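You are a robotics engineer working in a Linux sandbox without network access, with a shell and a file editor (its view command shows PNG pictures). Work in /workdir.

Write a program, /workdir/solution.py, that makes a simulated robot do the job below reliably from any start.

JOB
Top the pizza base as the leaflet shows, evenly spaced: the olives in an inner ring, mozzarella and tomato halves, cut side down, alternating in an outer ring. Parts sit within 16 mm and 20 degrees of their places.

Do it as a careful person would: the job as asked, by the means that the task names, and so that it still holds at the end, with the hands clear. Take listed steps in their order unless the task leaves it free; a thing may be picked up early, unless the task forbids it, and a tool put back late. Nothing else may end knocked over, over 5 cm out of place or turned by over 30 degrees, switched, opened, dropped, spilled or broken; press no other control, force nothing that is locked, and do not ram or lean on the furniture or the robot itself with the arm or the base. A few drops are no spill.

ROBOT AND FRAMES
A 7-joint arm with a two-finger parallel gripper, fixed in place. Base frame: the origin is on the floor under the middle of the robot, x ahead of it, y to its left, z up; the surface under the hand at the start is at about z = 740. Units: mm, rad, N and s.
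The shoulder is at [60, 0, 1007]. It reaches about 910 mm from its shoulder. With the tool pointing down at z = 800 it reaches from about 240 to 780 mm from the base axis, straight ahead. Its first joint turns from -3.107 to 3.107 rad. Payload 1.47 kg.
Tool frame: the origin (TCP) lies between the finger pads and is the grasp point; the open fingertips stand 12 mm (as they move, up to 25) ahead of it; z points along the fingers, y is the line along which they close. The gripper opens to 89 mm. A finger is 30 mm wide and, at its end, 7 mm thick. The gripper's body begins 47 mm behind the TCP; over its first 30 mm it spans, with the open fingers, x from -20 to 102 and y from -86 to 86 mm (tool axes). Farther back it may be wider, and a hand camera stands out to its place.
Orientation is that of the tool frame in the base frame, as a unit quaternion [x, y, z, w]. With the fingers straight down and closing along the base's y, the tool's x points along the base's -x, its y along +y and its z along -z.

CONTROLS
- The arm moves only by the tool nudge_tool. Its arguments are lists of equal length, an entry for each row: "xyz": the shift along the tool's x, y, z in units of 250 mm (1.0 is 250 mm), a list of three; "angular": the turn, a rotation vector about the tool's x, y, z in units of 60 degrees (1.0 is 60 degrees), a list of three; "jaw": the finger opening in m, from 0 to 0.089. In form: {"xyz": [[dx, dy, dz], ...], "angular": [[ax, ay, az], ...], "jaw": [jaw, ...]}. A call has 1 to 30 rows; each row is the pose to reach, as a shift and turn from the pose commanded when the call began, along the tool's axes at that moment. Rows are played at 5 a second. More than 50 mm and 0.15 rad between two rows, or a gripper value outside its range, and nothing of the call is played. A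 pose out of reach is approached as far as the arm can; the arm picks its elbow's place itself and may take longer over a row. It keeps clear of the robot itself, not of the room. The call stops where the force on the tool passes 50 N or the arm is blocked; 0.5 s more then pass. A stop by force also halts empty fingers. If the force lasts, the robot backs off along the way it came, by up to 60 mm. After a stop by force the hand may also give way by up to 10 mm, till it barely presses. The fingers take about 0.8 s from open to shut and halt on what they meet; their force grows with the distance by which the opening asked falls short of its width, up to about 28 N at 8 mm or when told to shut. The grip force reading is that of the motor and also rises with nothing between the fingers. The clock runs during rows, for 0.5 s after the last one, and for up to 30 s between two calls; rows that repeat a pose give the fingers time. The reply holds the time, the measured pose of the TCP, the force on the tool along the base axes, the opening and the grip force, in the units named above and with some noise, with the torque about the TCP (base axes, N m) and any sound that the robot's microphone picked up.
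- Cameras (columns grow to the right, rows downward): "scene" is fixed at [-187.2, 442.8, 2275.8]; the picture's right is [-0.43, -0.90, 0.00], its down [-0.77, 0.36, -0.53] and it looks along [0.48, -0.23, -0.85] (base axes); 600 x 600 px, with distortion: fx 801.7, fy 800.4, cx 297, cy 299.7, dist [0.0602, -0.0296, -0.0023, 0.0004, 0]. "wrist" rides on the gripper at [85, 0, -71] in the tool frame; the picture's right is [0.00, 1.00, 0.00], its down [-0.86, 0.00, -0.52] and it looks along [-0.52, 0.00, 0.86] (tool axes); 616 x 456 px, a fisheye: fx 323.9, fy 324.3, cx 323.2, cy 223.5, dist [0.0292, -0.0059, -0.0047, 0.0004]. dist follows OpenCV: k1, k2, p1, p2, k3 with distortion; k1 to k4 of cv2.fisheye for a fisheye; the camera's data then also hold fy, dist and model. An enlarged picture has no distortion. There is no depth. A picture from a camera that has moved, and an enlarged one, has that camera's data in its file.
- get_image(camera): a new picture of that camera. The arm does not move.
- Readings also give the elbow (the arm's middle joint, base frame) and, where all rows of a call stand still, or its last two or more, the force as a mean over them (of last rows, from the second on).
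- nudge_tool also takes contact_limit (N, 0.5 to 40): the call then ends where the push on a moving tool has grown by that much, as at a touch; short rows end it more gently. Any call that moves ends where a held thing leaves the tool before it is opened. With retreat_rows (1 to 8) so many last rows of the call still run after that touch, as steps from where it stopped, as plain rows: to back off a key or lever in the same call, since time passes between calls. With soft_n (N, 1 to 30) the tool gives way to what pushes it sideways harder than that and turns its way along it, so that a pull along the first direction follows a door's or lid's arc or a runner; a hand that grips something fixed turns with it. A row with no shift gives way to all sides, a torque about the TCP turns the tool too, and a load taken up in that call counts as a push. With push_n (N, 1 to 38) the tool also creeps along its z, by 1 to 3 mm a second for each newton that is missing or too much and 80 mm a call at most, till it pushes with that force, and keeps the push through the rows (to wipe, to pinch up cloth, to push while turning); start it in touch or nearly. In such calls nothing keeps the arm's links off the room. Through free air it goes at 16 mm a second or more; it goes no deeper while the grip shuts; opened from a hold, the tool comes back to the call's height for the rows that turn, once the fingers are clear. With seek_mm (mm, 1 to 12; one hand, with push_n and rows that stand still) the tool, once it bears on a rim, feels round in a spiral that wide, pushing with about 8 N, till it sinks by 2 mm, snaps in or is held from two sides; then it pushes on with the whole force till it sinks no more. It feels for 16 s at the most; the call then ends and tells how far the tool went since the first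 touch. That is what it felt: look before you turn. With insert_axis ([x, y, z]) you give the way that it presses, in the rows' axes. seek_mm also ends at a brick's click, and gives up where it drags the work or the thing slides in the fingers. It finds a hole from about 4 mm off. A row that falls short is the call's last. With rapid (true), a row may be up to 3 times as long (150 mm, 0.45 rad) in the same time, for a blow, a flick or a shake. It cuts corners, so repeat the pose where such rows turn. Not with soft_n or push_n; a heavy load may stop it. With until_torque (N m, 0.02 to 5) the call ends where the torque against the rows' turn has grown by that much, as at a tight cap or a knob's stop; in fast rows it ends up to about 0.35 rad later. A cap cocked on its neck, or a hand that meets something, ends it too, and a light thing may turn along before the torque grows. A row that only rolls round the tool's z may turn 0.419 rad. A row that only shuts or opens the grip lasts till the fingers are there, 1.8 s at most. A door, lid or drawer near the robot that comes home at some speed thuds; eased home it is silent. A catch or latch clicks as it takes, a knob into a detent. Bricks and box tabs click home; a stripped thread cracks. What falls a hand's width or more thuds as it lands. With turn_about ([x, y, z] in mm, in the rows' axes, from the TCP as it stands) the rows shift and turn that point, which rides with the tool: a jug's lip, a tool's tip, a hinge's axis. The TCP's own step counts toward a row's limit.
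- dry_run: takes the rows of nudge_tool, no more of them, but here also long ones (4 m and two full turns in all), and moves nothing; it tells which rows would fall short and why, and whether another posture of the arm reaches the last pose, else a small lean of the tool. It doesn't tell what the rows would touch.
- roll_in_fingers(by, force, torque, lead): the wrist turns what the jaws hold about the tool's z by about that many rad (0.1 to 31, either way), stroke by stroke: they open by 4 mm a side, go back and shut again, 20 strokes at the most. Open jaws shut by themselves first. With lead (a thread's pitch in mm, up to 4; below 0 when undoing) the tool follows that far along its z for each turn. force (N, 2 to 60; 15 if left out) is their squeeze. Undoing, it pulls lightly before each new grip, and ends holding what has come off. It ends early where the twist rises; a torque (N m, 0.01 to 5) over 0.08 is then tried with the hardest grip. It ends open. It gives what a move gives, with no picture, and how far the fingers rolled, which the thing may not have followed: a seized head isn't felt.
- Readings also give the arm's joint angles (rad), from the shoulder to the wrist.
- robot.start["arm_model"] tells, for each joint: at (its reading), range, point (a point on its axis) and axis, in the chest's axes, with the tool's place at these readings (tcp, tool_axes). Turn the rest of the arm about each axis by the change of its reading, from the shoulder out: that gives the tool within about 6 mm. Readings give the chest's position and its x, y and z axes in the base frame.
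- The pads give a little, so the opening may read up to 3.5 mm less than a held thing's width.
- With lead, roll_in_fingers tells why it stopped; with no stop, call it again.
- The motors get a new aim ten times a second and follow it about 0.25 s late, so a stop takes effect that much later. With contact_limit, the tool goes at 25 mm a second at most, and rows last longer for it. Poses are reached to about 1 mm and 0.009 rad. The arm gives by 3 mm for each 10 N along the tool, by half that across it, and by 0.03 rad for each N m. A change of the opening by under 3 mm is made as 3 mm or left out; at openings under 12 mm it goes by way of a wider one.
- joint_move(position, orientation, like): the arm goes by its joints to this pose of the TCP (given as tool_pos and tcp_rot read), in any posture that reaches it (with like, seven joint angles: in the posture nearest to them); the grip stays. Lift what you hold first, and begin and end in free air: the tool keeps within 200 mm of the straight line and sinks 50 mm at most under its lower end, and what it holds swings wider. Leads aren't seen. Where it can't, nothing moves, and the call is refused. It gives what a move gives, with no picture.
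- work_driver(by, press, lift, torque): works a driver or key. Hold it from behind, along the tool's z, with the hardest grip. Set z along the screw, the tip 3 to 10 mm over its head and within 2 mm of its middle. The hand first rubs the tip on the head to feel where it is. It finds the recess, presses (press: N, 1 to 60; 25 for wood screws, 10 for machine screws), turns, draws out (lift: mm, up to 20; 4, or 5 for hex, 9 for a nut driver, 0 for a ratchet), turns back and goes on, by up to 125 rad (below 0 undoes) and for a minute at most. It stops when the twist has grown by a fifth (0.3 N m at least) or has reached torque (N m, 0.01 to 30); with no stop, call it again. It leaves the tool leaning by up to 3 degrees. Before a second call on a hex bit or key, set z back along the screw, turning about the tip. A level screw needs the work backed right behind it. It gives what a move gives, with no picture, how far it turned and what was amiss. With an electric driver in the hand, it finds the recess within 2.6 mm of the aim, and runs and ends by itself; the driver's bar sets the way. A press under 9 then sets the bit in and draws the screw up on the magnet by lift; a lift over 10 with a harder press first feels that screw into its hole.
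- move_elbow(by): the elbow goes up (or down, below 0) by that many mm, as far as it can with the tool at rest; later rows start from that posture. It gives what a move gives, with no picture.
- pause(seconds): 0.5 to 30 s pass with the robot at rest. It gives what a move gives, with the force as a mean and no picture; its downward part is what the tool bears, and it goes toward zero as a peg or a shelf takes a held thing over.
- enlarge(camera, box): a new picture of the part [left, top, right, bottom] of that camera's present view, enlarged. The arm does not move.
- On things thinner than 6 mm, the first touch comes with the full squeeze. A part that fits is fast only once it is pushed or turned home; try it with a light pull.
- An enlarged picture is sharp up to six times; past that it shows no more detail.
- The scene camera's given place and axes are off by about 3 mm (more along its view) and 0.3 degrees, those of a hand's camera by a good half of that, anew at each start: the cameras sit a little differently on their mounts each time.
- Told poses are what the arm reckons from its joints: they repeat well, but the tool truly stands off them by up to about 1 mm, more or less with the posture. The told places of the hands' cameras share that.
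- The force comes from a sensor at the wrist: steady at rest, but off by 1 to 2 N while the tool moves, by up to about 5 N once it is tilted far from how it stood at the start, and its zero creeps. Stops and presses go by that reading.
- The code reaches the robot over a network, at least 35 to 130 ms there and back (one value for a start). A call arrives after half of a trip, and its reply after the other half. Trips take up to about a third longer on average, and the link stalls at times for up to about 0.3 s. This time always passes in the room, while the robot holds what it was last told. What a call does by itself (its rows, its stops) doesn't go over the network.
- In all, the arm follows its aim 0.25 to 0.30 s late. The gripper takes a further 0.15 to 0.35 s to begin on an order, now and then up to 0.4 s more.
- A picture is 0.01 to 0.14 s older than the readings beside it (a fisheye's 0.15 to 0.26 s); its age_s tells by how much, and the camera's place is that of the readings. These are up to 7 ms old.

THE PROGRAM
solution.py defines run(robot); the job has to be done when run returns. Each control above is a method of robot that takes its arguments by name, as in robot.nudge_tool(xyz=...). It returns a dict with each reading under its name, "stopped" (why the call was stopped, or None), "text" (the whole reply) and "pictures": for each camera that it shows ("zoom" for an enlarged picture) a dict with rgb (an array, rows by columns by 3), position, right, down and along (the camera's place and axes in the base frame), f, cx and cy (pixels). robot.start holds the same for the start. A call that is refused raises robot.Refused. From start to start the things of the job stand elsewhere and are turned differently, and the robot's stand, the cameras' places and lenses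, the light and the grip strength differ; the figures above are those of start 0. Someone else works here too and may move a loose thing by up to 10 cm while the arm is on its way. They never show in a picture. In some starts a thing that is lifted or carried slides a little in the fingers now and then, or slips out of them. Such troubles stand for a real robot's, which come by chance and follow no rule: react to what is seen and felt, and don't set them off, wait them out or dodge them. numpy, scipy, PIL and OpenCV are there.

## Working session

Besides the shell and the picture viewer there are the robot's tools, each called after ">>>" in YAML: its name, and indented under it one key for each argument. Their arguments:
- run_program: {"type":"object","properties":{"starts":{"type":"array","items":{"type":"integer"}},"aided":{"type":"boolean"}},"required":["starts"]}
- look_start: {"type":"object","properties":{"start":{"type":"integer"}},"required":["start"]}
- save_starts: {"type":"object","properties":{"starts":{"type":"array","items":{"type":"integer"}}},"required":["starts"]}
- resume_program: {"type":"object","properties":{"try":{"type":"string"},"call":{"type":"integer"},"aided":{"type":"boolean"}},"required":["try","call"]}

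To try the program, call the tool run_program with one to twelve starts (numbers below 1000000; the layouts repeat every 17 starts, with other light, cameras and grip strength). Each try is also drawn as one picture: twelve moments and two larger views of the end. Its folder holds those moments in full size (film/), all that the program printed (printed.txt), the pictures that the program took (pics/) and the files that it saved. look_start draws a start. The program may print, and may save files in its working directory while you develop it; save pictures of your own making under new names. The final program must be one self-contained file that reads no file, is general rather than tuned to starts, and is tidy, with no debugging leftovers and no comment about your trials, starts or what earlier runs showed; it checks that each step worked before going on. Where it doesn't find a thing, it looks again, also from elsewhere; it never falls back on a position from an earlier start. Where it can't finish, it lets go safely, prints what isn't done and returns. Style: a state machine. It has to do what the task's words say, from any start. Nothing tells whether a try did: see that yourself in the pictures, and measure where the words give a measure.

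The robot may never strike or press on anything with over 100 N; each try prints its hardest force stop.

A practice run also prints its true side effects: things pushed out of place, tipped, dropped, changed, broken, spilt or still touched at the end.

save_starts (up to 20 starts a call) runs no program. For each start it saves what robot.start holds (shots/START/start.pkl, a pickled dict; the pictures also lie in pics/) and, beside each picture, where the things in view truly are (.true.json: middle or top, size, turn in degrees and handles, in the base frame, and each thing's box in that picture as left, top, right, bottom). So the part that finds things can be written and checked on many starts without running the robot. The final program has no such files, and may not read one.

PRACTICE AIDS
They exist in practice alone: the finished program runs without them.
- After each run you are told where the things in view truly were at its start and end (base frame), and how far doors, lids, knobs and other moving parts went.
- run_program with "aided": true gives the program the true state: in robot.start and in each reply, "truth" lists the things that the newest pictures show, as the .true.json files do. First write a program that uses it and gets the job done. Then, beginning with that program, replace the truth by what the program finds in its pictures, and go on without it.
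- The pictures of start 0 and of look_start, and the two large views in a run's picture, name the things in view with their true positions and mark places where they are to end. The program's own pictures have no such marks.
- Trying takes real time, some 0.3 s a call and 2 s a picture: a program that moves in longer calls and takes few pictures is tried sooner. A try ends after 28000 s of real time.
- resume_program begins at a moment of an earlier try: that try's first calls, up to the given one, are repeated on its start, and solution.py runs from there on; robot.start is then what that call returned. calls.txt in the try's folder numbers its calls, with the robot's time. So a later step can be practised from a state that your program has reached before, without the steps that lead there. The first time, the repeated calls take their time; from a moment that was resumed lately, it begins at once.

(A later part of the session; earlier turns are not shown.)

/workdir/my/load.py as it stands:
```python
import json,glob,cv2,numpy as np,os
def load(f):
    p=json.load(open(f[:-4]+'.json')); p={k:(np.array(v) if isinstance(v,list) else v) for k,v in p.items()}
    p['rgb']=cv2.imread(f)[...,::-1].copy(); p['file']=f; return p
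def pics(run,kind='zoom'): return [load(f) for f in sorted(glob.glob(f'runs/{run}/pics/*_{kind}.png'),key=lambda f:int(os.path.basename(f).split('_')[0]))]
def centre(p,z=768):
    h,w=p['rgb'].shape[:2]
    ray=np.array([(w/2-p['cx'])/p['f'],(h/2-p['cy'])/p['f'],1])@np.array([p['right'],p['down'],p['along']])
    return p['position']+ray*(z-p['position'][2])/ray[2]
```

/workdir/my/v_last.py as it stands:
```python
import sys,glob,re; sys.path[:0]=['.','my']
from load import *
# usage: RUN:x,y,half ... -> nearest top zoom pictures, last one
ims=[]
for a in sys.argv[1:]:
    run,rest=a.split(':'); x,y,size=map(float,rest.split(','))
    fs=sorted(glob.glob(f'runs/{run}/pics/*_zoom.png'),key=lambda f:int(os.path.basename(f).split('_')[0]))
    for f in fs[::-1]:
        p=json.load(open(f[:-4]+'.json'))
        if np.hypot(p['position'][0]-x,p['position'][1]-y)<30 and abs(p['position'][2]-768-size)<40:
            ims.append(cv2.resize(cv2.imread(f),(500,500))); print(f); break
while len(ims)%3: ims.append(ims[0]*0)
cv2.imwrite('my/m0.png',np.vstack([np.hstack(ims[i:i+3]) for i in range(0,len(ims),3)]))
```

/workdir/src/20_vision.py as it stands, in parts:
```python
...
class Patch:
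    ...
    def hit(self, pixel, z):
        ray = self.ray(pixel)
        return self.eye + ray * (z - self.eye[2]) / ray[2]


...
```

>>> run_program:
  starts: [200,201,202,203,204,205]

```text
start 200: the program ran to its end; ended at 859 s after 546 calls; force stops 0; side effects: none; picture: runs/028_start200/film.png
truly, at the start (base frame, mm): pizza base middle [605.0, -120.0, 764.0], turned -90.0 degrees; black olive middle [577.0, -339.0, 767.0], turned -90.0 degrees; black olive middle [573.0, -398.0, 767.0], turned -23.0 degrees; black olive middle [577.0, -459.0, 767.0], turned 44.0 degrees; black olive middle [633.0, -341.0, 767.0], turned 111.0 degrees; black olive middle [637.0, -402.0, 767.0], turned 178.0 degrees; black olive middle [634.0, -459.0, 767.0], turned -115.0 degrees; mozzarella ball middle [655.0, 220.0, 769.0], turned -90.0 degrees; mozzarella ball middle [651.0, 162.0, 769.0], turned -23.0 degrees; mozzarella ball middle [655.0, 101.0, 769.0], turned 44.0 degrees; mozzarella ball middle [711.0, 219.0, 769.0], turned 111.0 degrees; mozzarella ball middle [715.0, 158.0, 769.0], turned 178.0 degrees; mozzarella ball middle [711.0, 101.0, 769.0], turned -115.0 degrees; cherry tomato half middle [428.0, 207.0, 750.0], turned 169.0 degrees; cherry tomato half middle [418.0, 147.0, 750.0], turned 51.0 degrees; cherry tomato half middle [430.0, 86.0, 756.0], turned 92.0 degrees
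truly, at the end (base frame, mm): pizza base middle [605.0, -120.0, 764.0], turned -90.0 degrees; black olive middle [604.0, -76.0, 774.0], turned 91.0 degrees; black olive middle [642.0, -140.0, 774.0], turned -30.0 degrees; black olive middle [642.0, -98.0, 774.0], turned 30.0 degrees; black olive middle [570.0, -99.0, 774.0], turned 150.0 degrees; black olive middle [569.0, -140.0, 774.0], turned -150.0 degrees; black olive middle [604.0, -162.0, 774.0], turned -90.0 degrees; mozzarella ball middle [561.0, -195.0, 776.0], turned -121.0 degrees; mozzarella ball middle [650.0, -197.0, 776.0], turned -61.0 degrees; mozzarella ball middle [561.0, -44.0, 776.0], turned -55.0 degrees; mozzarella ball middle [649.0, -42.0, 776.0], turned 62.0 degrees; mozzarella ball middle [694.0, -120.0, 776.0], turned -176.0 degrees; mozzarella ball middle [517.0, -119.0, 776.0], turned 179.0 degrees; cherry tomato half middle [679.0, -77.0, 775.0], turned -160.0 degrees; cherry tomato half middle [528.0, -163.0, 775.0], turned -9.0 degrees; cherry tomato half middle [528.0, -75.0, 775.0], turned 163.0 degrees
The pizza is topped.

start 201: the program ran to its end; ended at 914 s after 609 calls; force stops 0; side effects: none; picture: runs/028_start201/film.png
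truly, at the start (base frame, mm): pizza base middle [655.0, -70.0, 764.0], turned -90.0 degrees; black olive middle [627.0, -289.0, 767.0], turned -90.0 degrees; black olive middle [623.0, -348.0, 767.0], turned -23.0 degrees; black olive middle [627.0, -409.0, 767.0], turned 44.0 degrees; black olive middle [683.0, -291.0, 767.0], turned 111.0 degrees; black olive middle [687.0, -352.0, 767.0], turned 178.0 degrees; black olive middle [684.0, -409.0, 767.0], turned -115.0 degrees; mozzarella ball middle [705.0, 270.0, 769.0], turned -90.0 degrees; mozzarella ball middle [701.0, 212.0, 769.0], turned -23.0 degrees; mozzarella ball middle [705.0, 151.0, 769.0], turned 44.0 degrees; mozzarella ball middle [761.0, 269.0, 769.0], turned 111.0 degrees; mozzarella ball middle [765.0, 208.0, 769.0], turned 178.0 degrees; mozzarella ball middle [761.0, 151.0, 769.0], turned -115.0 degrees; cherry tomato half middle [552.0, 253.0, 768.0], turned 93.0 degrees; cherry tomato half middle [445.0, 256.0, 750.0], turned 126.0 degrees; cherry tomato half middle [451.0, 111.0, 750.0], turned 176.0 degrees
truly, at the end (base frame, mm): pizza base middle [655.0, -70.0, 764.0], turned -90.0 degrees; black olive middle [654.0, -26.0, 774.0], turned 90.0 degrees; black olive middle [691.0, -91.0, 774.0], turned -30.0 degrees; black olive middle [690.0, -49.0, 774.0], turned 30.0 degrees; black olive middle [619.0, -90.0, 774.0], turned -150.0 degrees; black olive middle [618.0, -49.0, 774.0], turned 150.0 degrees; black olive middle [656.0, -112.0, 774.0], turned -90.0 degrees; mozzarella ball middle [611.0, -146.0, 776.0], turned -117.0 degrees; mozzarella ball middle [698.0, -145.0, 776.0], turned -66.0 degrees; mozzarella ball middle [699.0, 8.0, 776.0], turned 63.0 degrees; mozzarella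 ball middle [610.0, 8.0, 776.0], turned 117.0 degrees; mozzarella ball middle [743.0, -69.0, 776.0], turned -177.0 degrees; mozzarella ball middle [566.0, -69.0, 776.0], turned -176.0 degrees; cherry tomato half middle [654.0, -157.0, 775.0], turned 56.0 degrees; cherry tomato half middle [730.0, -25.0, 775.0], turned 97.0 degrees; cherry tomato half middle [578.0, -113.0, 775.0], turned 147.0 degrees
mozzarella ball: it is no longer where it was
mozzarella ball: it is no longer where it was
The pizza is topped.

start 202: the program ran to its end; ended at 863 s after 521 calls; force stops 0; side effects: none; picture: runs/028_start202/film.png
truly, at the start (base frame, mm): pizza base middle [605.0, -70.0, 764.0], turned -90.0 degrees; black olive middle [577.0, -289.0, 767.0], turned -90.0 degrees; black olive middle [573.0, -348.0, 767.0], turned -23.0 degrees; black olive middle [577.0, -409.0, 767.0], turned 44.0 degrees; black olive middle [633.0, -291.0, 767.0], turned 111.0 degrees; black olive middle [637.0, -352.0, 767.0], turned 178.0 degrees; black olive middle [634.0, -409.0, 767.0], turned -115.0 degrees; mozzarella ball middle [655.0, 270.0, 769.0], turned -90.0 degrees; mozzarella ball middle [651.0, 212.0, 769.0], turned -23.0 degrees; mozzarella ball middle [655.0, 151.0, 769.0], turned 44.0 degrees; mozzarella ball middle [711.0, 269.0, 769.0], turned 111.0 degrees; mozzarella ball middle [715.0, 208.0, 769.0], turned 178.0 degrees; mozzarella ball middle [711.0, 151.0, 769.0], turned -115.0 degrees; cherry tomato half middle [414.0, 233.0, 750.0], turned -147.0 degrees; cherry tomato half middle [495.0, 212.0, 768.0], turned -23.0 degrees; cherry tomato half middle [403.0, 110.0, 750.0], turned 140.0 degrees
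truly, at the end (base frame, mm): pizza base middle [605.0, -70.0, 764.0], turned -90.0 degrees; black olive middle [606.0, -28.0, 774.0], turned 90.0 degrees; black olive middle [607.0, -112.0, 774.0], turned -90.0 degrees; black olive middle [642.0, -49.0, 774.0], turned 30.0 degrees; black olive middle [569.0, -50.0, 774.0], turned 151.0 degrees; black olive middle [568.0, -93.0, 774.0], turned -149.0 degrees; black olive middle [642.0, -92.0, 774.0], turned -30.0 degrees; mozzarella ball middle [562.0, -146.0, 776.0], turned -124.0 degrees; mozzarella ball middle [561.0, 7.0, 776.0], turned -60.0 degrees; mozzarella ball middle [693.0, -70.0, 776.0], turned 4.0 degrees; mozzarella ball middle [650.0, 7.0, 776.0], turned 57.0 degrees; mozzarella ball middle [650.0, -146.0, 776.0], turned 116.0 degrees; mozzarella ball middle [519.0, -70.0, 776.0], turned -176.0 degrees; cherry tomato half middle [530.0, -115.0, 775.0], turned 166.0 degrees; cherry tomato half middle [681.0, -114.0, 775.0], turned -53.0 degrees; cherry tomato half middle [683.0, -26.0, 775.0], turned 115.0 degrees
The pizza is topped.

start 203: the program ran to its end; ended at 835 s after 535 calls; force stops 0; side effects: none; picture: runs/028_start203/film.png
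truly, at the start (base frame, mm): pizza base middle [655.0, -120.0, 764.0], turned -90.0 degrees; black olive middle [627.0, -339.0, 767.0], turned -90.0 degrees; black olive middle [623.0, -398.0, 767.0], turned -23.0 degrees; black olive middle [627.0, -459.0, 767.0], turned 44.0 degrees; black olive middle [683.0, -341.0, 767.0], turned 111.0 degrees; black olive middle [687.0, -402.0, 767.0], turned 178.0 degrees; black olive middle [684.0, -459.0, 767.0], turned -115.0 degrees; mozzarella ball middle [705.0, 220.0, 769.0], turned -90.0 degrees; mozzarella ball middle [701.0, 162.0, 769.0], turned -23.0 degrees; mozzarella ball middle [705.0, 101.0, 769.0], turned 44.0 degrees; mozzarella ball middle [761.0, 219.0, 769.0], turned 111.0 degrees; mozzarella ball middle [765.0, 158.0, 769.0], turned 178.0 degrees; mozzarella ball middle [761.0, 101.0, 769.0], turned -115.0 degrees; cherry tomato half middle [474.0, 202.0, 750.0], turned -1.0 degrees; cherry tomato half middle [555.0, 197.0, 768.0], turned -158.0 degrees; cherry tomato half middle [549.0, 101.0, 768.0], turned 44.0 degrees
truly, at the end (base frame, mm): pizza base middle [655.0, -120.0, 764.0], turned -90.0 degrees; black olive middle [695.0, -140.0, 774.0], turned -30.0 degrees; black olive middle [693.0, -96.0, 774.0], turned 30.0 degrees; black olive middle [657.0, -75.0, 774.0], turned 90.0 degrees; black olive middle [622.0, -137.0, 774.0], turned -150.0 degrees; black olive middle [619.0, -96.0, 774.0], turned 150.0 degrees; black olive middle [657.0, -160.0, 774.0], turned -90.0 degrees; mozzarella ball middle [698.0, -43.0, 776.0], turned -124.0 degrees; mozzarella ball middle [700.0, -195.0, 776.0], turned -56.0 degrees; mozzarella ball middle [743.0, -117.0, 776.0], turned 1.0 degrees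; mozzarella ball middle [612.0, -41.0, 776.0], turned 118.0 degrees; mozzarella ball middle [568.0, -117.0, 776.0], turned -174.0 degrees; mozzarella ball middle [612.0, -194.0, 776.0], turned -116.0 degrees; cherry tomato half middle [732.0, -162.0, 775.0], turned -29.0 degrees; cherry tomato half middle [732.0, -74.0, 775.0], turned 159.0 degrees; cherry tomato half middle [579.0, -74.0, 775.0], turned 95.0 degrees
mozzarella ball: the fingers hold nothing
The pizza is topped.

start 204: the program ran to its end; ended at 831 s after 544 calls; force stops 0; side effects: none; picture: runs/028_start204/film.png
truly, at the start (base frame, mm): pizza base middle [646.0, 30.0, 764.0], turned 18.0 degrees; black olive middle [627.0, -189.0, 767.0], turned -90.0 degrees; black olive middle [623.0, -248.0, 767.0], turned -23.0 degrees; black olive middle [627.0, -309.0, 767.0], turned 44.0 degrees; black olive middle [683.0, -191.0, 767.0], turned 111.0 degrees; black olive middle [687.0, -252.0, 767.0], turned 178.0 degrees; black olive middle [684.0, -309.0, 767.0], turned -115.0 degrees; mozzarella ball middle [705.0, 370.0, 769.0], turned -90.0 degrees; mozzarella ball middle [701.0, 312.0, 769.0], turned -23.0 degrees; mozzarella ball middle [705.0, 251.0, 769.0], turned 44.0 degrees; mozzarella ball middle [761.0, 369.0, 769.0], turned 111.0 degrees; mozzarella ball middle [765.0, 308.0, 769.0], turned 178.0 degrees; mozzarella ball middle [761.0, 251.0, 769.0], turned -115.0 degrees; cherry tomato half middle [549.0, 370.0, 768.0], turned -90.0 degrees; cherry tomato half middle [481.0, 358.0, 756.0], turned 54.0 degrees; cherry tomato half middle [465.0, 268.0, 750.0], turned 161.0 degrees
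truly, at the end (base frame, mm): pizza base middle [646.0, 30.0, 764.0], turned 18.0 degrees; black olive middle [637.0, -11.0, 774.0], turned -102.0 degrees; black olive middle [655.0, 71.0, 774.0], turned 78.0 degrees; black olive middle [685.0, 42.0, 774.0], turned 17.0 degrees; black olive middle [615.0, 58.0, 774.0], turned 138.0 degrees; black olive middle [605.0, 17.0, 774.0], turned -161.0 degrees; black olive middle [677.0, 3.0, 774.0], turned -42.0 degrees; mozzarella ball middle [704.0, 97.0, 776.0], turned -127.0 degrees; mozzarella ball middle [733.0, 12.0, 776.0], turned -11.0 degrees; mozzarella ball middle [672.0, -52.0, 776.0], turned -68.0 degrees; mozzarella ball middle [619.0, 115.0, 776.0], turned 104.0 degrees; mozzarella ball middle [560.0, 50.0, 776.0], turned 169.0 degrees; mozzarella ball middle [586.0, -36.0, 776.0], turned -123.0 degrees; cherry tomato half middle [664.0, 118.0, 775.0], turned -102.0 degrees; cherry tomato half middle [580.0, 90.0, 775.0], turned 160.0 degrees; cherry tomato half middle [711.0, -27.0, 775.0], turned 129.0 degrees
The pizza is topped.

start 205: the program ran to its end; ended at 854 s after 543 calls; force stops 0; side effects: none; picture: runs/028_start205/film.png
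truly, at the start (base frame, mm): pizza base middle [605.0, -20.0, 764.0], turned -90.0 degrees; black olive middle [577.0, -239.0, 767.0], turned -90.0 degrees; black olive middle [573.0, -298.0, 767.0], turned -23.0 degrees; black olive middle [577.0, -359.0, 767.0], turned 44.0 degrees; black olive middle [633.0, -241.0, 767.0], turned 111.0 degrees; black olive middle [637.0, -302.0, 767.0], turned 178.0 degrees; black olive middle [634.0, -359.0, 767.0], turned -115.0 degrees; mozzarella ball middle [655.0, 320.0, 769.0], turned -90.0 degrees; mozzarella ball middle [651.0, 262.0, 769.0], turned -23.0 degrees; mozzarella ball middle [655.0, 201.0, 769.0], turned 44.0 degrees; mozzarella ball middle [711.0, 319.0, 769.0], turned 111.0 degrees; mozzarella ball middle [715.0, 258.0, 769.0], turned 178.0 degrees; mozzarella ball middle [711.0, 201.0, 769.0], turned -115.0 degrees; cherry tomato half middle [411.0, 262.0, 751.0], turned -87.0 degrees; cherry tomato half middle [493.0, 298.0, 768.0], turned -11.0 degrees; cherry tomato half middle [499.0, 201.0, 768.0], turned 44.0 degrees
truly, at the end (base frame, mm): pizza base middle [605.0, -20.0, 764.0], turned -90.0 degrees; black olive middle [569.0, -39.0, 774.0], turned -150.0 degrees; black olive middle [606.0, -60.0, 774.0], turned -90.0 degrees; black olive middle [641.0, 2.0, 774.0], turned 30.0 degrees; black olive middle [571.0, 3.0, 774.0], turned 150.0 degrees; black olive middle [607.0, 27.0, 774.0], turned 90.0 degrees; black olive middle [643.0, -39.0, 774.0], turned -30.0 degrees; mozzarella ball middle [649.0, 57.0, 776.0], turned -119.0 degrees; mozzarella ball middle [650.0, -94.0, 776.0], turned -64.0 degrees; mozzarella ball middle [693.0, -18.0, 776.0], turned 9.0 degrees; mozzarella ball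 middle [561.0, 58.0, 776.0], turned 120.0 degrees; mozzarella ball middle [561.0, -93.0, 776.0], turned 68.0 degrees; mozzarella ball middle [516.0, -18.0, 776.0], turned -176.0 degrees; cherry tomato half middle [683.0, -60.0, 775.0], turned -155.0 degrees; cherry tomato half middle [531.0, -64.0, 775.0], turned -59.0 degrees; cherry tomato half middle [683.0, 26.0, 775.0], turned -1.0 degrees
The pizza is topped.
```

```bash
cd /workdir; md5sum solution.py; ls runs | tail -7
cat > my/check.py <<'E'
import numpy as np
def wrap(a): return (a+180)%360-180
def check(name, base, olives, mozz, toms):
    bx,by,yaw=base; out=[]
    for label,parts,r,ph,z0 in (('olive',olives,42,0,774),('mozz',mozz,88,30,776),('tom',toms,88,0,775)):
        ds=[];as_=[];ks=[]
        for x,y,z,t in parts:
            ang=yaw+ph+60*np.arange(6)
            d=np.hypot(bx+r*np.cos(np.radians(ang))-x,by+r*np.sin(np.radians(ang))-y)
            k=d.argmin(); ks.append(k); ds.append(np.hypot(d[k],z-z0))
            e=abs(wrap(t-ang[k])); as_.append(e if label=='olive' else min(e,180-e))
        out.append(f"{label}: {len(set(ks))} places, worst {max(ds):.1f} mm"+('' if label=='tom' else f", {max(as_):.0f} deg"))
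    print(name,' | '.join(out))
E
python3 - <<'E'
import sys; sys.path.insert(0,'my')
from check import check
check(200,(605,-120,-90),[(604,-76,774,91),(642,-140,774,-30),(642,-98,774,30),(570,-99,774,150),(569,-140,774,-150),(604,-162,774,-90)],[(561,-195,776,-121),(650,-197,776,-61),(561,-44,776,-55),(649,-42,776,62),(694,-120,776,-176),(517,-119,776,179)],[(679,-77,775,0),(528,-163,775,0),(528,-75,775,0)])
check(201,(655,-70,-90),[(654,-26,774,90),(691,-91,774,-30),(690,-49,774,30),(619,-90,774,-150),(618,-49,774,150),(656,-112,774,-90)],[(611,-146,776,-117),(698,-145,776,-66),(699,8,776,63),(610,8,776,117),(743,-69,776,-177),(566,-69,776,-176)],[(654,-157,775,0),(730,-25,775,0),(578,-113,775,0)])
check(202,(605,-70,-90),[(606,-28,774,90),(607,-112,774,-90),(642,-49,774,30),(569,-50,774,151),(568,-93,774,-149),(642,-92,774,-30)],[(562,-146,776,-124),(561,7,776,-60),(693,-70,776,4),(650,7,776,57),(650,-146,776,116),(519,-70,776,-176)],[(530,-115,775,0),(681,-114,775,0),(683,-26,775,0)])
check(203,(655,-120,-90),[(695,-140,774,-30),(693,-96,774,30),(657,-75,774,90),(622,-137,774,-150),(619,-96,774,150),(657,-160,774,-90)],[(698,-43,776,-124),(700,-195,776,-56),(743,-117,776,1),(612,-41,776,118),(568,-117,776,-174),(612,-194,776,-116)],[(732,-162,775,0),(732,-74,775,0),(579,-74,775,0)])
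check(204,(646,30,18),[(637,-11,774,-102),(655,71,774,78),(685,42,774,17),(615,58,774,138),(605,17,774,-161),(677,3,774,-42)],[(704,97,776,-127),(733,12,776,-11),(672,-52,776,-68),(619,115,776,104),(560,50,776,169),(586,-36,776,-123)],[(664,118,775,0),(580,90,775,0),(711,-27,775,0)])
check(205,(605,-20,-90),[(569,-39,774,-150),(606,-60,774,-90),(641,2,774,30),(571,3,774,150),(607,27,774,90),(643,-39,774,-30)],[(649,57,776,-119),(650,-94,776,-64),(693,-18,776,9),(561,58,776,120),(561,-93,776,68),(516,-18,776,-176)],[(683,-60,775,0),(531,-64,775,0),(683,26,775,0)])
E
python3 my/v_last.py 028_start200:590,-120,310 028_start201:640,-70,310 028_start202:590,-70,310 028_start203:640,-120,310 028_start204:631,30,310 028_start205:590,-20,310
```

```text
6d8b9b446c551b17aa902334f578e601  solution.py
027_start138
028_start200
028_start201
028_start202
028_start203
028_start204
028_start205
200 olive: 6 places, worst 2.2 mm, 1 deg | mozz: 6 places, worst 1.8 mm, 5 deg | tom: 3 places, worst 2.4 mm
201 olive: 6 places, worst 2.2 mm, 0 deg | mozz: 6 places, worst 2.1 mm, 6 deg | tom: 3 places, worst 1.6 mm
202 olive: 6 places, worst 2.1 mm, 1 deg | mozz: 6 places, worst 2.0 mm, 4 deg | tom: 3 places, worst 1.8 mm
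203 olive: 6 places, worst 5.2 mm, 0 deg | mozz: 6 places, worst 3.2 mm, 6 deg | tom: 3 places, worst 2.2 mm
204 olive: 6 places, worst 1.4 mm, 1 deg | mozz: 6 places, worst 2.1 mm, 9 deg | tom: 3 places, worst 1.9 mm
205 olive: 6 places, worst 5.4 mm, 0 deg | mozz: 6 places, worst 3.2 mm, 9 deg | tom: 3 places, worst 4.4 mm
runs/028_start200/pics/598_zoom.png
runs/028_start201/pics/662_zoom.png
runs/028_start202/pics/572_zoom.png
runs/028_start203/pics/587_zoom.png
runs/028_start204/pics/596_zoom.png
runs/028_start205/pics/594_zoom.png
```

View /workdir/my/m0.png

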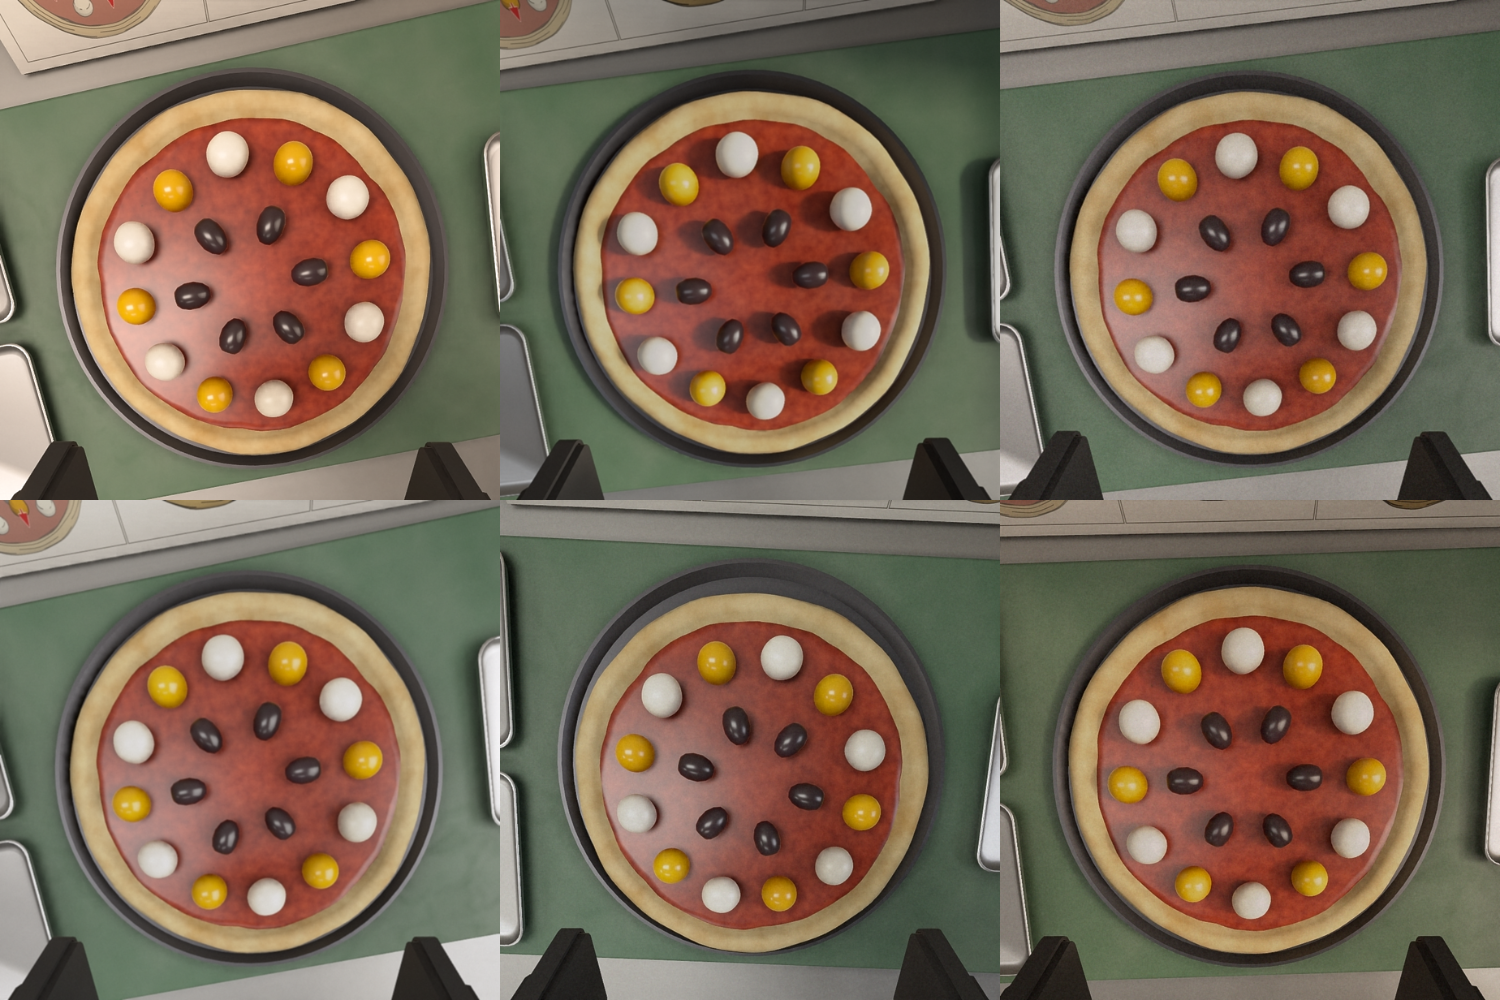

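```bash
cd /workdir; python3 - <<'E'
import glob,json,os,numpy as np
for run in ('028_start201','028_start203'):
    print(run)
    fs=sorted(glob.glob(f'runs/{run}/pics/*_zoom.json'),key=lambda f:int(os.path.basename(f).split('_')[0]))
    for f in fs:
        p=json.load(open(f)); n=int(os.path.basename(f).split('_')[0])
        if 150<n<300:
            pos=np.array(p['position']);al=np.array(p['along']);hit=pos+al*(769-pos[2])/al[2]
            print(n,pos.round(),hit.round()[:2])
E
```

```text
028_start201
156 [617. -91. 935.] [590. -86.]
158 [ 571. -203.  930.] [ 545. -199.]
160 [606.  34. 929.] [581.  38.]
162 [ 621. -345.  929.] [ 598. -333.]
164 [ 537. -437.  929.] [ 515. -423.]
167 [ 655. -227.  928.] [ 632. -215.]
171 [ 703. -382.  902.] [ 630. -350.]
186 [690. -90. 935.] [664. -87.]
188 [ 645. -205.  930.] [ 619. -201.]
190 [677.  33. 929.] [651.  36.]
192 [ 625. -288.  930.] [ 601. -277.]
194 [ 548. -383.  930.] [ 525. -373.]
197 [ 650. -166.  930.] [ 626. -155.]
201 [ 627. -377.  902.] [ 626. -296.]
217 [653. -27. 935.] [627. -26.]
219 [ 618. -145.  929.] [ 592. -144.]
221 [628.  96. 931.] [602.  97.]
223 [ 638.  -68. 1075.] [590. -63.]
226 [622. -70. 934.] [595. -67.]
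228 [ 579. -186.  930.] [ 553. -183.]
230 [605.  54. 930.] [579.  56.]
232 [760. 268. 930.] [736. 260.]
234 [771. 147. 930.] [747. 137.]
236 [693. 373. 929.] [669. 364.]
240 [819. 282. 925.] [784. 274.]
255 [609.   8. 935.] [583.   8.]
257 [ 580. -112.  930.] [ 553. -112.]
259 [577. 128. 931.] [551. 127.]
261 [762. 207. 929.] [738. 200.]
263 [765.  84. 930.] [741.  78.]
265 [704. 315. 930.] [678. 309.]
270 [833. 205. 915.] [774. 208.]
284 [741. -68. 934.] [715. -66.]
286 [ 702. -185.  930.] [ 676. -183.]
288 [724.  53. 930.] [698.  56.]
290 [759. 151. 928.] [733. 146.]
292 [753.  26. 930.] [728.  22.]
294 [707. 263. 929.] [682. 257.]
299 [812. 201. 914.] [770. 161.]
028_start203
156 [ 620. -138.  936.] [ 594. -132.]
158 [ 568. -245.  930.] [ 542. -240.]
160 [619. -11. 931.] [594.  -5.]
162 [ 627. -395.  929.] [ 605. -382.]
164 [ 536. -480.  929.] [ 514. -465.]
167 [ 664. -277.  929.] [ 642. -264.]
171 [ 701. -428.  903.] [ 628. -396.]
186 [692. -96. 936.] [666. -92.]
188 [ 649. -209.  930.] [ 623. -205.]
190 [680.  31. 930.] [654.  34.]
192 [ 630. -338.  929.] [ 608. -326.]
195 [ 547. -427.  929.] [ 523. -415.]
197 [ 660. -216.  929.] [ 637. -204.]
201 [ 628. -425.  902.] [ 627. -345.]
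216 [ 693. -138.  935.] [ 667. -133.]
218 [ 645. -250.  930.] [ 620. -245.]
220 [693. -14. 930.] [668.  -9.]
222 [ 642. -115. 1075.] [ 594. -105.]
224 [760. 222. 928.] [735. 214.]
227 [765.  97. 929.] [741.  90.]
229 [699. 327. 929.] [675. 320.]
233 [832. 240. 915.] [775. 225.]
248 [611. -41. 935.] [585. -39.]
250 [ 574. -158.  930.] [ 549. -155.]
252 [590.  83. 930.] [564.  84.]
254 [765. 161. 928.] [739. 156.]
256 [758.  37. 930.] [734.  32.]
258 [709. 272. 928.] [685. 267.]
262 [838. 160. 916.] [778. 161.]
277 [ 568. -117.  935.] [ 542. -112.]
279 [ 516. -227.  931.] [ 490. -222.]
281 [563.   9. 931.] [538.  15.]
283 [762. 103. 928.] [737.  99.]
285 [747. -21. 929.] [723. -24.]
287 [715. 216. 930.] [689. 213.]
291 [804. 163. 915.] [770. 115.]
```

>>> run_program:
  starts: [206,207,208,209,210,211]

```text
start 206: the program ran to its end; ended at 978 s after 587 calls; force stops 0; side effects: none; picture: runs/029_start206/film.png
truly, at the start (base frame, mm): pizza base middle [605.0, -70.0, 764.0], turned -90.0 degrees; black olive middle [577.0, -289.0, 767.0], turned -90.0 degrees; black olive middle [573.0, -348.0, 767.0], turned -23.0 degrees; black olive middle [577.0, -409.0, 767.0], turned 44.0 degrees; black olive middle [633.0, -291.0, 767.0], turned 111.0 degrees; black olive middle [637.0, -352.0, 767.0], turned 178.0 degrees; black olive middle [634.0, -409.0, 767.0], turned -115.0 degrees; mozzarella ball middle [655.0, 270.0, 769.0], turned -90.0 degrees; mozzarella ball middle [651.0, 212.0, 769.0], turned -23.0 degrees; mozzarella ball middle [655.0, 151.0, 769.0], turned 44.0 degrees; mozzarella ball middle [711.0, 269.0, 769.0], turned 111.0 degrees; mozzarella ball middle [715.0, 208.0, 769.0], turned 178.0 degrees; mozzarella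 ball middle [711.0, 151.0, 769.0], turned -115.0 degrees; cherry tomato half middle [504.0, 209.0, 768.0], turned 101.0 degrees; cherry tomato half middle [431.0, 229.0, 756.0], turned 24.0 degrees; cherry tomato half middle [411.0, 145.0, 750.0], turned -132.0 degrees
truly, at the end (base frame, mm): pizza base middle [605.0, -70.0, 764.0], turned -90.0 degrees; black olive middle [607.0, -29.0, 774.0], turned 90.0 degrees; black olive middle [607.0, -112.0, 774.0], turned -91.0 degrees; black olive middle [642.0, -50.0, 774.0], turned 30.0 degrees; black olive middle [569.0, -49.0, 774.0], turned 150.0 degrees; black olive middle [569.0, -92.0, 774.0], turned -150.0 degrees; black olive middle [642.0, -92.0, 774.0], turned -30.0 degrees; mozzarella ball middle [651.0, 7.0, 776.0], turned -123.0 degrees; mozzarella ball middle [650.0, -146.0, 776.0], turned -60.0 degrees; mozzarella ball middle [563.0, 6.0, 776.0], turned -53.0 degrees; mozzarella ball middle [564.0, -146.0, 776.0], turned 55.0 degrees; mozzarella ball middle [693.0, -69.0, 776.0], turned 178.0 degrees; mozzarella ball middle [519.0, -70.0, 776.0], turned -173.0 degrees; cherry tomato half middle [682.0, -113.0, 775.0], turned 60.0 degrees; cherry tomato half middle [683.0, -27.0, 775.0], turned 122.0 degrees; cherry tomato half middle [531.0, -115.0, 775.0], turned 13.0 degrees
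The pizza is topped.

start 207: the program ran to its end; ended at 833 s after 545 calls; force stops 0; side effects: none; picture: runs/029_start207/film.png
truly, at the start (base frame, mm): pizza base middle [655.0, -120.0, 764.0], turned -90.0 degrees; black olive middle [627.0, -339.0, 767.0], turned -90.0 degrees; black olive middle [623.0, -398.0, 767.0], turned -23.0 degrees; black olive middle [627.0, -459.0, 767.0], turned 44.0 degrees; black olive middle [683.0, -341.0, 767.0], turned 111.0 degrees; black olive middle [687.0, -402.0, 767.0], turned 178.0 degrees; black olive middle [684.0, -459.0, 767.0], turned -115.0 degrees; mozzarella ball middle [705.0, 220.0, 769.0], turned -90.0 degrees; mozzarella ball middle [701.0, 162.0, 769.0], turned -23.0 degrees; mozzarella ball middle [705.0, 101.0, 769.0], turned 44.0 degrees; mozzarella ball middle [761.0, 219.0, 769.0], turned 111.0 degrees; mozzarella ball middle [765.0, 158.0, 769.0], turned 178.0 degrees; mozzarella ball middle [761.0, 101.0, 769.0], turned -115.0 degrees; cherry tomato half middle [549.0, 220.0, 768.0], turned -90.0 degrees; cherry tomato half middle [473.0, 166.0, 750.0], turned 122.0 degrees; cherry tomato half middle [478.0, 114.0, 750.0], turned 64.0 degrees
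truly, at the end (base frame, mm): pizza base middle [655.0, -120.0, 764.0], turned -90.0 degrees; black olive middle [690.0, -102.0, 774.0], turned 30.0 degrees; black olive middle [692.0, -144.0, 774.0], turned -30.0 degrees; black olive middle [655.0, -79.0, 774.0], turned 90.0 degrees; black olive middle [618.0, -101.0, 774.0], turned 150.0 degrees; black olive middle [620.0, -143.0, 774.0], turned -150.0 degrees; black olive middle [656.0, -165.0, 774.0], turned -90.0 degrees; mozzarella ball middle [701.0, -45.0, 776.0], turned -120.0 degrees; mozzarella ball middle [698.0, -197.0, 776.0], turned -59.0 degrees; mozzarella ball middle [745.0, -123.0, 776.0], turned 3.0 degrees; mozzarella ball middle [610.0, -46.0, 776.0], turned 116.0 degrees; mozzarella ball middle [567.0, -123.0, 776.0], turned -180.0 degrees; mozzarella ball middle [612.0, -198.0, 776.0], turned -116.0 degrees; cherry tomato half middle [732.0, -78.0, 775.0], turned -150.0 degrees; cherry tomato half middle [730.0, -165.0, 775.0], turned 81.0 degrees; cherry tomato half middle [579.0, -78.0, 775.0], turned 125.0 degrees
mozzarella ball: it is no longer where it was
mozzarella ball: it is no longer where it was
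The pizza is topped.

start 208: the program ran to its end; ended at 1004 s after 602 calls; force stops 0; side effects: none; picture: runs/029_start208/film.png
truly, at the start (base frame, mm): pizza base middle [605.0, -70.0, 764.0], turned -90.0 degrees; black olive middle [577.0, -289.0, 767.0], turned -90.0 degrees; black olive middle [573.0, -348.0, 767.0], turned -23.0 degrees; black olive middle [577.0, -409.0, 767.0], turned 44.0 degrees; black olive middle [633.0, -291.0, 767.0], turned 111.0 degrees; black olive middle [637.0, -352.0, 767.0], turned 178.0 degrees; black olive middle [634.0, -409.0, 767.0], turned -115.0 degrees; mozzarella ball middle [655.0, 270.0, 769.0], turned -90.0 degrees; mozzarella ball middle [651.0, 212.0, 769.0], turned -23.0 degrees; mozzarella ball middle [655.0, 151.0, 769.0], turned 44.0 degrees; mozzarella ball middle [711.0, 269.0, 769.0], turned 111.0 degrees; mozzarella ball middle [715.0, 208.0, 769.0], turned 178.0 degrees; mozzarella ball middle [711.0, 151.0, 769.0], turned -115.0 degrees; cherry tomato half middle [431.0, 262.0, 756.0], turned -166.0 degrees; cherry tomato half middle [475.0, 196.0, 768.0], turned -90.0 degrees; cherry tomato half middle [430.0, 121.0, 756.0], turned -49.0 degrees
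truly, at the end (base frame, mm): pizza base middle [605.0, -70.0, 764.0], turned -90.0 degrees; black olive middle [605.0, -113.0, 774.0], turned -90.0 degrees; black olive middle [604.0, -29.0, 774.0], turned 90.0 degrees; black olive middle [642.0, -50.0, 774.0], turned 30.0 degrees; black olive middle [567.0, -50.0, 774.0], turned 150.0 degrees; black olive middle [569.0, -92.0, 774.0], turned -150.0 degrees; black olive middle [640.0, -92.0, 774.0], turned -30.0 degrees; mozzarella ball middle [694.0, -71.0, 776.0], turned -178.0 degrees; mozzarella ball middle [560.0, 5.0, 776.0], turned -59.0 degrees; mozzarella ball middle [561.0, -146.0, 776.0], turned 62.0 degrees; mozzarella ball middle [651.0, 6.0, 776.0], turned 56.0 degrees; mozzarella ball middle [650.0, -148.0, 776.0], turned 119.0 degrees; mozzarella ball middle [518.0, -72.0, 776.0], turned -179.0 degrees; cherry tomato half middle [680.0, -115.0, 775.0], turned -73.0 degrees; cherry tomato half middle [682.0, -26.0, 775.0], turned -119.0 degrees; cherry tomato half middle [528.0, -114.0, 775.0], turned 38.0 degrees
tomato half: the fingers can't get down beside it
The pizza is topped.

start 209: the program ran to its end; ended at 973 s after 615 calls; force stops 0; side effects: none; picture: runs/029_start209/film.png
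truly, at the start (base frame, mm): pizza base middle [605.0, -70.0, 764.0], turned -90.0 degrees; black olive middle [577.0, -289.0, 767.0], turned -90.0 degrees; black olive middle [573.0, -348.0, 767.0], turned -23.0 degrees; black olive middle [577.0, -409.0, 767.0], turned 44.0 degrees; black olive middle [633.0, -291.0, 767.0], turned 111.0 degrees; black olive middle [637.0, -352.0, 767.0], turned 178.0 degrees; black olive middle [634.0, -409.0, 767.0], turned -115.0 degrees; mozzarella ball middle [655.0, 270.0, 769.0], turned -90.0 degrees; mozzarella ball middle [651.0, 212.0, 769.0], turned -23.0 degrees; mozzarella ball middle [655.0, 151.0, 769.0], turned 44.0 degrees; mozzarella ball middle [711.0, 269.0, 769.0], turned 111.0 degrees; mozzarella ball middle [715.0, 208.0, 769.0], turned 178.0 degrees; mozzarella ball middle [711.0, 151.0, 769.0], turned -115.0 degrees; cherry tomato half middle [410.0, 267.0, 751.0], turned 67.0 degrees; cherry tomato half middle [483.0, 205.0, 768.0], turned -118.0 degrees; cherry tomato half middle [499.0, 151.0, 768.0], turned 44.0 degrees
truly, at the end (base frame, mm): pizza base middle [605.0, -70.0, 764.0], turned -90.0 degrees; black olive middle [606.0, -28.0, 774.0], turned 90.0 degrees; black olive middle [605.0, -113.0, 774.0], turned -91.0 degrees; black olive middle [641.0, -49.0, 774.0], turned 30.0 degrees; black olive middle [570.0, -49.0, 774.0], turned 150.0 degrees; black olive middle [569.0, -91.0, 774.0], turned -150.0 degrees; black olive middle [643.0, -91.0, 774.0], turned -30.0 degrees; mozzarella ball middle [562.0, -146.0, 776.0], turned -125.0 degrees; mozzarella ball middle [650.0, -145.0, 776.0], turned -63.0 degrees; mozzarella ball middle [695.0, -69.0, 776.0], turned 4.0 degrees; mozzarella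 ball middle [650.0, 7.0, 776.0], turned 63.0 degrees; mozzarella ball middle [561.0, 7.0, 776.0], turned 123.0 degrees; mozzarella ball middle [517.0, -69.0, 776.0], turned -178.0 degrees; cherry tomato half middle [682.0, -25.0, 775.0], turned 30.0 degrees; cherry tomato half middle [682.0, -114.0, 775.0], turned -149.0 degrees; cherry tomato half middle [529.0, -113.0, 775.0], turned 35.0 degrees
mozzarella ball: it is no longer where it was
The pizza is topped.

start 210: the program ran to its end; ended at 987 s after 632 calls; force stops 0; side effects: none; picture: runs/029_start210/film.png
truly, at the start (base frame, mm): pizza base middle [605.0, -120.0, 764.0], turned -90.0 degrees; black olive middle [577.0, -339.0, 767.0], turned -90.0 degrees; black olive middle [573.0, -398.0, 767.0], turned -23.0 degrees; black olive middle [577.0, -459.0, 767.0], turned 44.0 degrees; black olive middle [633.0, -341.0, 767.0], turned 111.0 degrees; black olive middle [637.0, -402.0, 767.0], turned 178.0 degrees; black olive middle [634.0, -459.0, 767.0], turned -115.0 degrees; mozzarella ball middle [655.0, 220.0, 769.0], turned -90.0 degrees; mozzarella ball middle [651.0, 162.0, 769.0], turned -23.0 degrees; mozzarella ball middle [655.0, 101.0, 769.0], turned 44.0 degrees; mozzarella ball middle [711.0, 219.0, 769.0], turned 111.0 degrees; mozzarella ball middle [715.0, 158.0, 769.0], turned 178.0 degrees; mozzarella ball middle [711.0, 101.0, 769.0], turned -115.0 degrees; cherry tomato half middle [499.0, 220.0, 768.0], turned -90.0 degrees; cherry tomato half middle [429.0, 216.0, 756.0], turned -147.0 degrees; cherry tomato half middle [399.0, 102.0, 750.0], turned 73.0 degrees
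truly, at the end (base frame, mm): pizza base middle [605.0, -120.0, 764.0], turned -90.0 degrees; black olive middle [604.0, -74.0, 774.0], turned 90.0 degrees; black olive middle [641.0, -140.0, 774.0], turned -30.0 degrees; black olive middle [639.0, -98.0, 774.0], turned 30.0 degrees; black olive middle [568.0, -97.0, 774.0], turned 150.0 degrees; black olive middle [567.0, -140.0, 774.0], turned -150.0 degrees; black olive middle [605.0, -161.0, 774.0], turned -90.0 degrees; mozzarella ball middle [647.0, -42.0, 776.0], turned -120.0 degrees; mozzarella ball middle [694.0, -117.0, 776.0], turned 4.0 degrees; mozzarella ball middle [561.0, -194.0, 776.0], turned 66.0 degrees; mozzarella ball middle [562.0, -43.0, 776.0], turned 120.0 degrees; mozzarella ball middle [648.0, -193.0, 776.0], turned 122.0 degrees; mozzarella ball middle [516.0, -117.0, 776.0], turned -176.0 degrees; cherry tomato half middle [682.0, -74.0, 775.0], turned -150.0 degrees; cherry tomato half middle [529.0, -73.0, 775.0], turned -46.0 degrees; cherry tomato half middle [682.0, -161.0, 775.0], turned 72.0 degrees
put_down: something is under the olive
The pizza is topped.

start 211: the program ran to its end; ended at 967 s after 600 calls; force stops 0; side effects: none; picture: runs/029_start211/film.png
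truly, at the start (base frame, mm): pizza base middle [605.0, -70.0, 764.0], turned -90.0 degrees; black olive middle [577.0, -289.0, 767.0], turned -90.0 degrees; black olive middle [573.0, -348.0, 767.0], turned -23.0 degrees; black olive middle [577.0, -409.0, 767.0], turned 44.0 degrees; black olive middle [633.0, -291.0, 767.0], turned 111.0 degrees; black olive middle [637.0, -352.0, 767.0], turned 178.0 degrees; black olive middle [634.0, -409.0, 767.0], turned -115.0 degrees; mozzarella ball middle [655.0, 270.0, 769.0], turned -90.0 degrees; mozzarella ball middle [651.0, 212.0, 769.0], turned -23.0 degrees; mozzarella ball middle [655.0, 151.0, 769.0], turned 44.0 degrees; mozzarella ball middle [711.0, 269.0, 769.0], turned 111.0 degrees; mozzarella ball middle [715.0, 208.0, 769.0], turned 178.0 degrees; mozzarella ball middle [711.0, 151.0, 769.0], turned -115.0 degrees; cherry tomato half middle [479.0, 209.0, 768.0], turned 110.0 degrees; cherry tomato half middle [425.0, 193.0, 750.0], turned -161.0 degrees; cherry tomato half middle [416.0, 132.0, 751.0], turned -62.0 degrees
truly, at the end (base frame, mm): pizza base middle [605.0, -70.0, 764.0], turned -90.0 degrees; black olive middle [605.0, -112.0, 774.0], turned -90.0 degrees; black olive middle [606.0, -28.0, 774.0], turned 90.0 degrees; black olive middle [641.0, -50.0, 774.0], turned 31.0 degrees; black olive middle [569.0, -50.0, 774.0], turned 150.0 degrees; black olive middle [570.0, -91.0, 774.0], turned -149.0 degrees; black olive middle [641.0, -92.0, 774.0], turned -30.0 degrees; mozzarella ball middle [562.0, -146.0, 776.0], turned -120.0 degrees; mozzarella ball middle [649.0, -146.0, 776.0], turned -63.0 degrees; mozzarella ball middle [518.0, -70.0, 776.0], turned 3.0 degrees; mozzarella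 ball middle [560.0, 6.0, 776.0], turned 118.0 degrees; mozzarella ball middle [693.0, -70.0, 776.0], turned -179.0 degrees; mozzarella ball middle [650.0, 7.0, 776.0], turned -118.0 degrees; cherry tomato half middle [682.0, -25.0, 775.0], turned 151.0 degrees; cherry tomato half middle [528.0, -26.0, 775.0], turned 170.0 degrees; cherry tomato half middle [529.0, -113.0, 775.0], turned 121.0 degrees
mozzarella ball: it is no longer where it was
mozzarella ball: it is no longer where it was
inspect: it found no way there; nothing moved
The pizza is topped.
```

```bash
cd /workdir; md5sum solution.py
python3 - <<'E'
import sys; sys.path.insert(0,'my')
from check import check
check(206,(605,-70,-90),[(607,-29,774,90),(607,-112,774,-91),(642,-50,774,30),(569,-49,774,150),(569,-92,774,-150),(642,-92,774,-30)],[(651,7,776,-123),(650,-146,776,-60),(563,6,776,-53),(564,-146,776,55),(693,-69,776,178),(519,-70,776,-173)],[(682,-113,775,0),(683,-27,775,0),(531,-115,775,0)])
check(207,(655,-120,-90),[(690,-102,774,30),(692,-144,774,-30),(655,-79,774,90),(618,-101,774,150),(620,-143,774,-150),(656,-165,774,-90)],[(701,-45,776,-120),(698,-197,776,-59),(745,-123,776,3),(610,-46,776,116),(567,-123,776,-180),(612,-198,776,-116)],[(732,-78,775,0),(730,-165,775,0),(579,-78,775,0)])
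check(208,(605,-70,-90),[(605,-113,774,-90),(604,-29,774,90),(642,-50,774,30),(567,-50,774,150),(569,-92,774,-150),(640,-92,774,-30)],[(694,-71,776,-178),(560,5,776,-59),(561,-146,776,62),(651,6,776,56),(650,-148,776,119),(518,-72,776,-179)],[(680,-115,775,0),(682,-26,775,0),(528,-114,775,0)])
check(209,(605,-70,-90),[(606,-28,774,90),(605,-113,774,-91),(641,-49,774,30),(570,-49,774,150),(569,-91,774,-150),(643,-91,774,-30)],[(562,-146,776,-125),(650,-145,776,-63),(695,-69,776,4),(650,7,776,63),(561,7,776,123),(517,-69,776,-178)],[(682,-25,775,0),(682,-114,775,0),(529,-113,775,0)])
check(210,(605,-120,-90),[(604,-74,774,90),(641,-140,774,-30),(639,-98,774,30),(568,-97,774,150),(567,-140,774,-150),(605,-161,774,-90)],[(647,-42,776,-120),(694,-117,776,4),(561,-194,776,66),(562,-43,776,120),(648,-193,776,122),(516,-117,776,-176)],[(682,-74,775,0),(529,-73,775,0),(682,-161,775,0)])
check(211,(605,-70,-90),[(605,-112,774,-90),(606,-28,774,90),(641,-50,774,31),(569,-50,774,150),(570,-91,774,-149),(641,-92,774,-30)],[(562,-146,776,-120),(649,-146,776,-63),(518,-70,776,3),(560,6,776,118),(693,-70,776,-179),(650,7,776,-118)],[(682,-25,775,0),(528,-26,775,0),(529,-113,775,0)])
E
python3 my/v_last.py 029_start206:590,-70,310 029_start207:640,-120,310 029_start208:590,-70,310 029_start209:590,-70,310 029_start210:590,-120,310 029_start211:590,-70,310
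```

```text
6d8b9b446c551b17aa902334f578e601  solution.py
206 olive: 6 places, worst 2.2 mm, 1 deg | mozz: 6 places, worst 3.0 mm, 7 deg | tom: 3 places, worst 2.4 mm
207 olive: 6 places, worst 3.3 mm, 0 deg | mozz: 6 places, worst 3.6 mm, 4 deg | tom: 3 places, worst 2.2 mm
208 olive: 6 places, worst 1.9 mm, 0 deg | mozz: 6 places, worst 2.2 mm, 4 deg | tom: 3 places, worst 1.6 mm
209 olive: 6 places, worst 1.6 mm, 1 deg | mozz: 6 places, worst 2.2 mm, 5 deg | tom: 3 places, worst 1.3 mm
210 olive: 6 places, worst 4.1 mm, 0 deg | mozz: 6 places, worst 3.4 mm, 6 deg | tom: 3 places, worst 3.1 mm
211 olive: 6 places, worst 1.4 mm, 1 deg | mozz: 6 places, worst 1.3 mm, 3 deg | tom: 3 places, worst 1.3 mm
runs/029_start206/pics/640_zoom.png
runs/029_start207/pics/597_zoom.png
runs/029_start208/pics/656_zoom.png
runs/029_start209/pics/668_zoom.png
runs/029_start210/pics/686_zoom.png
runs/029_start211/pics/654_zoom.png
```

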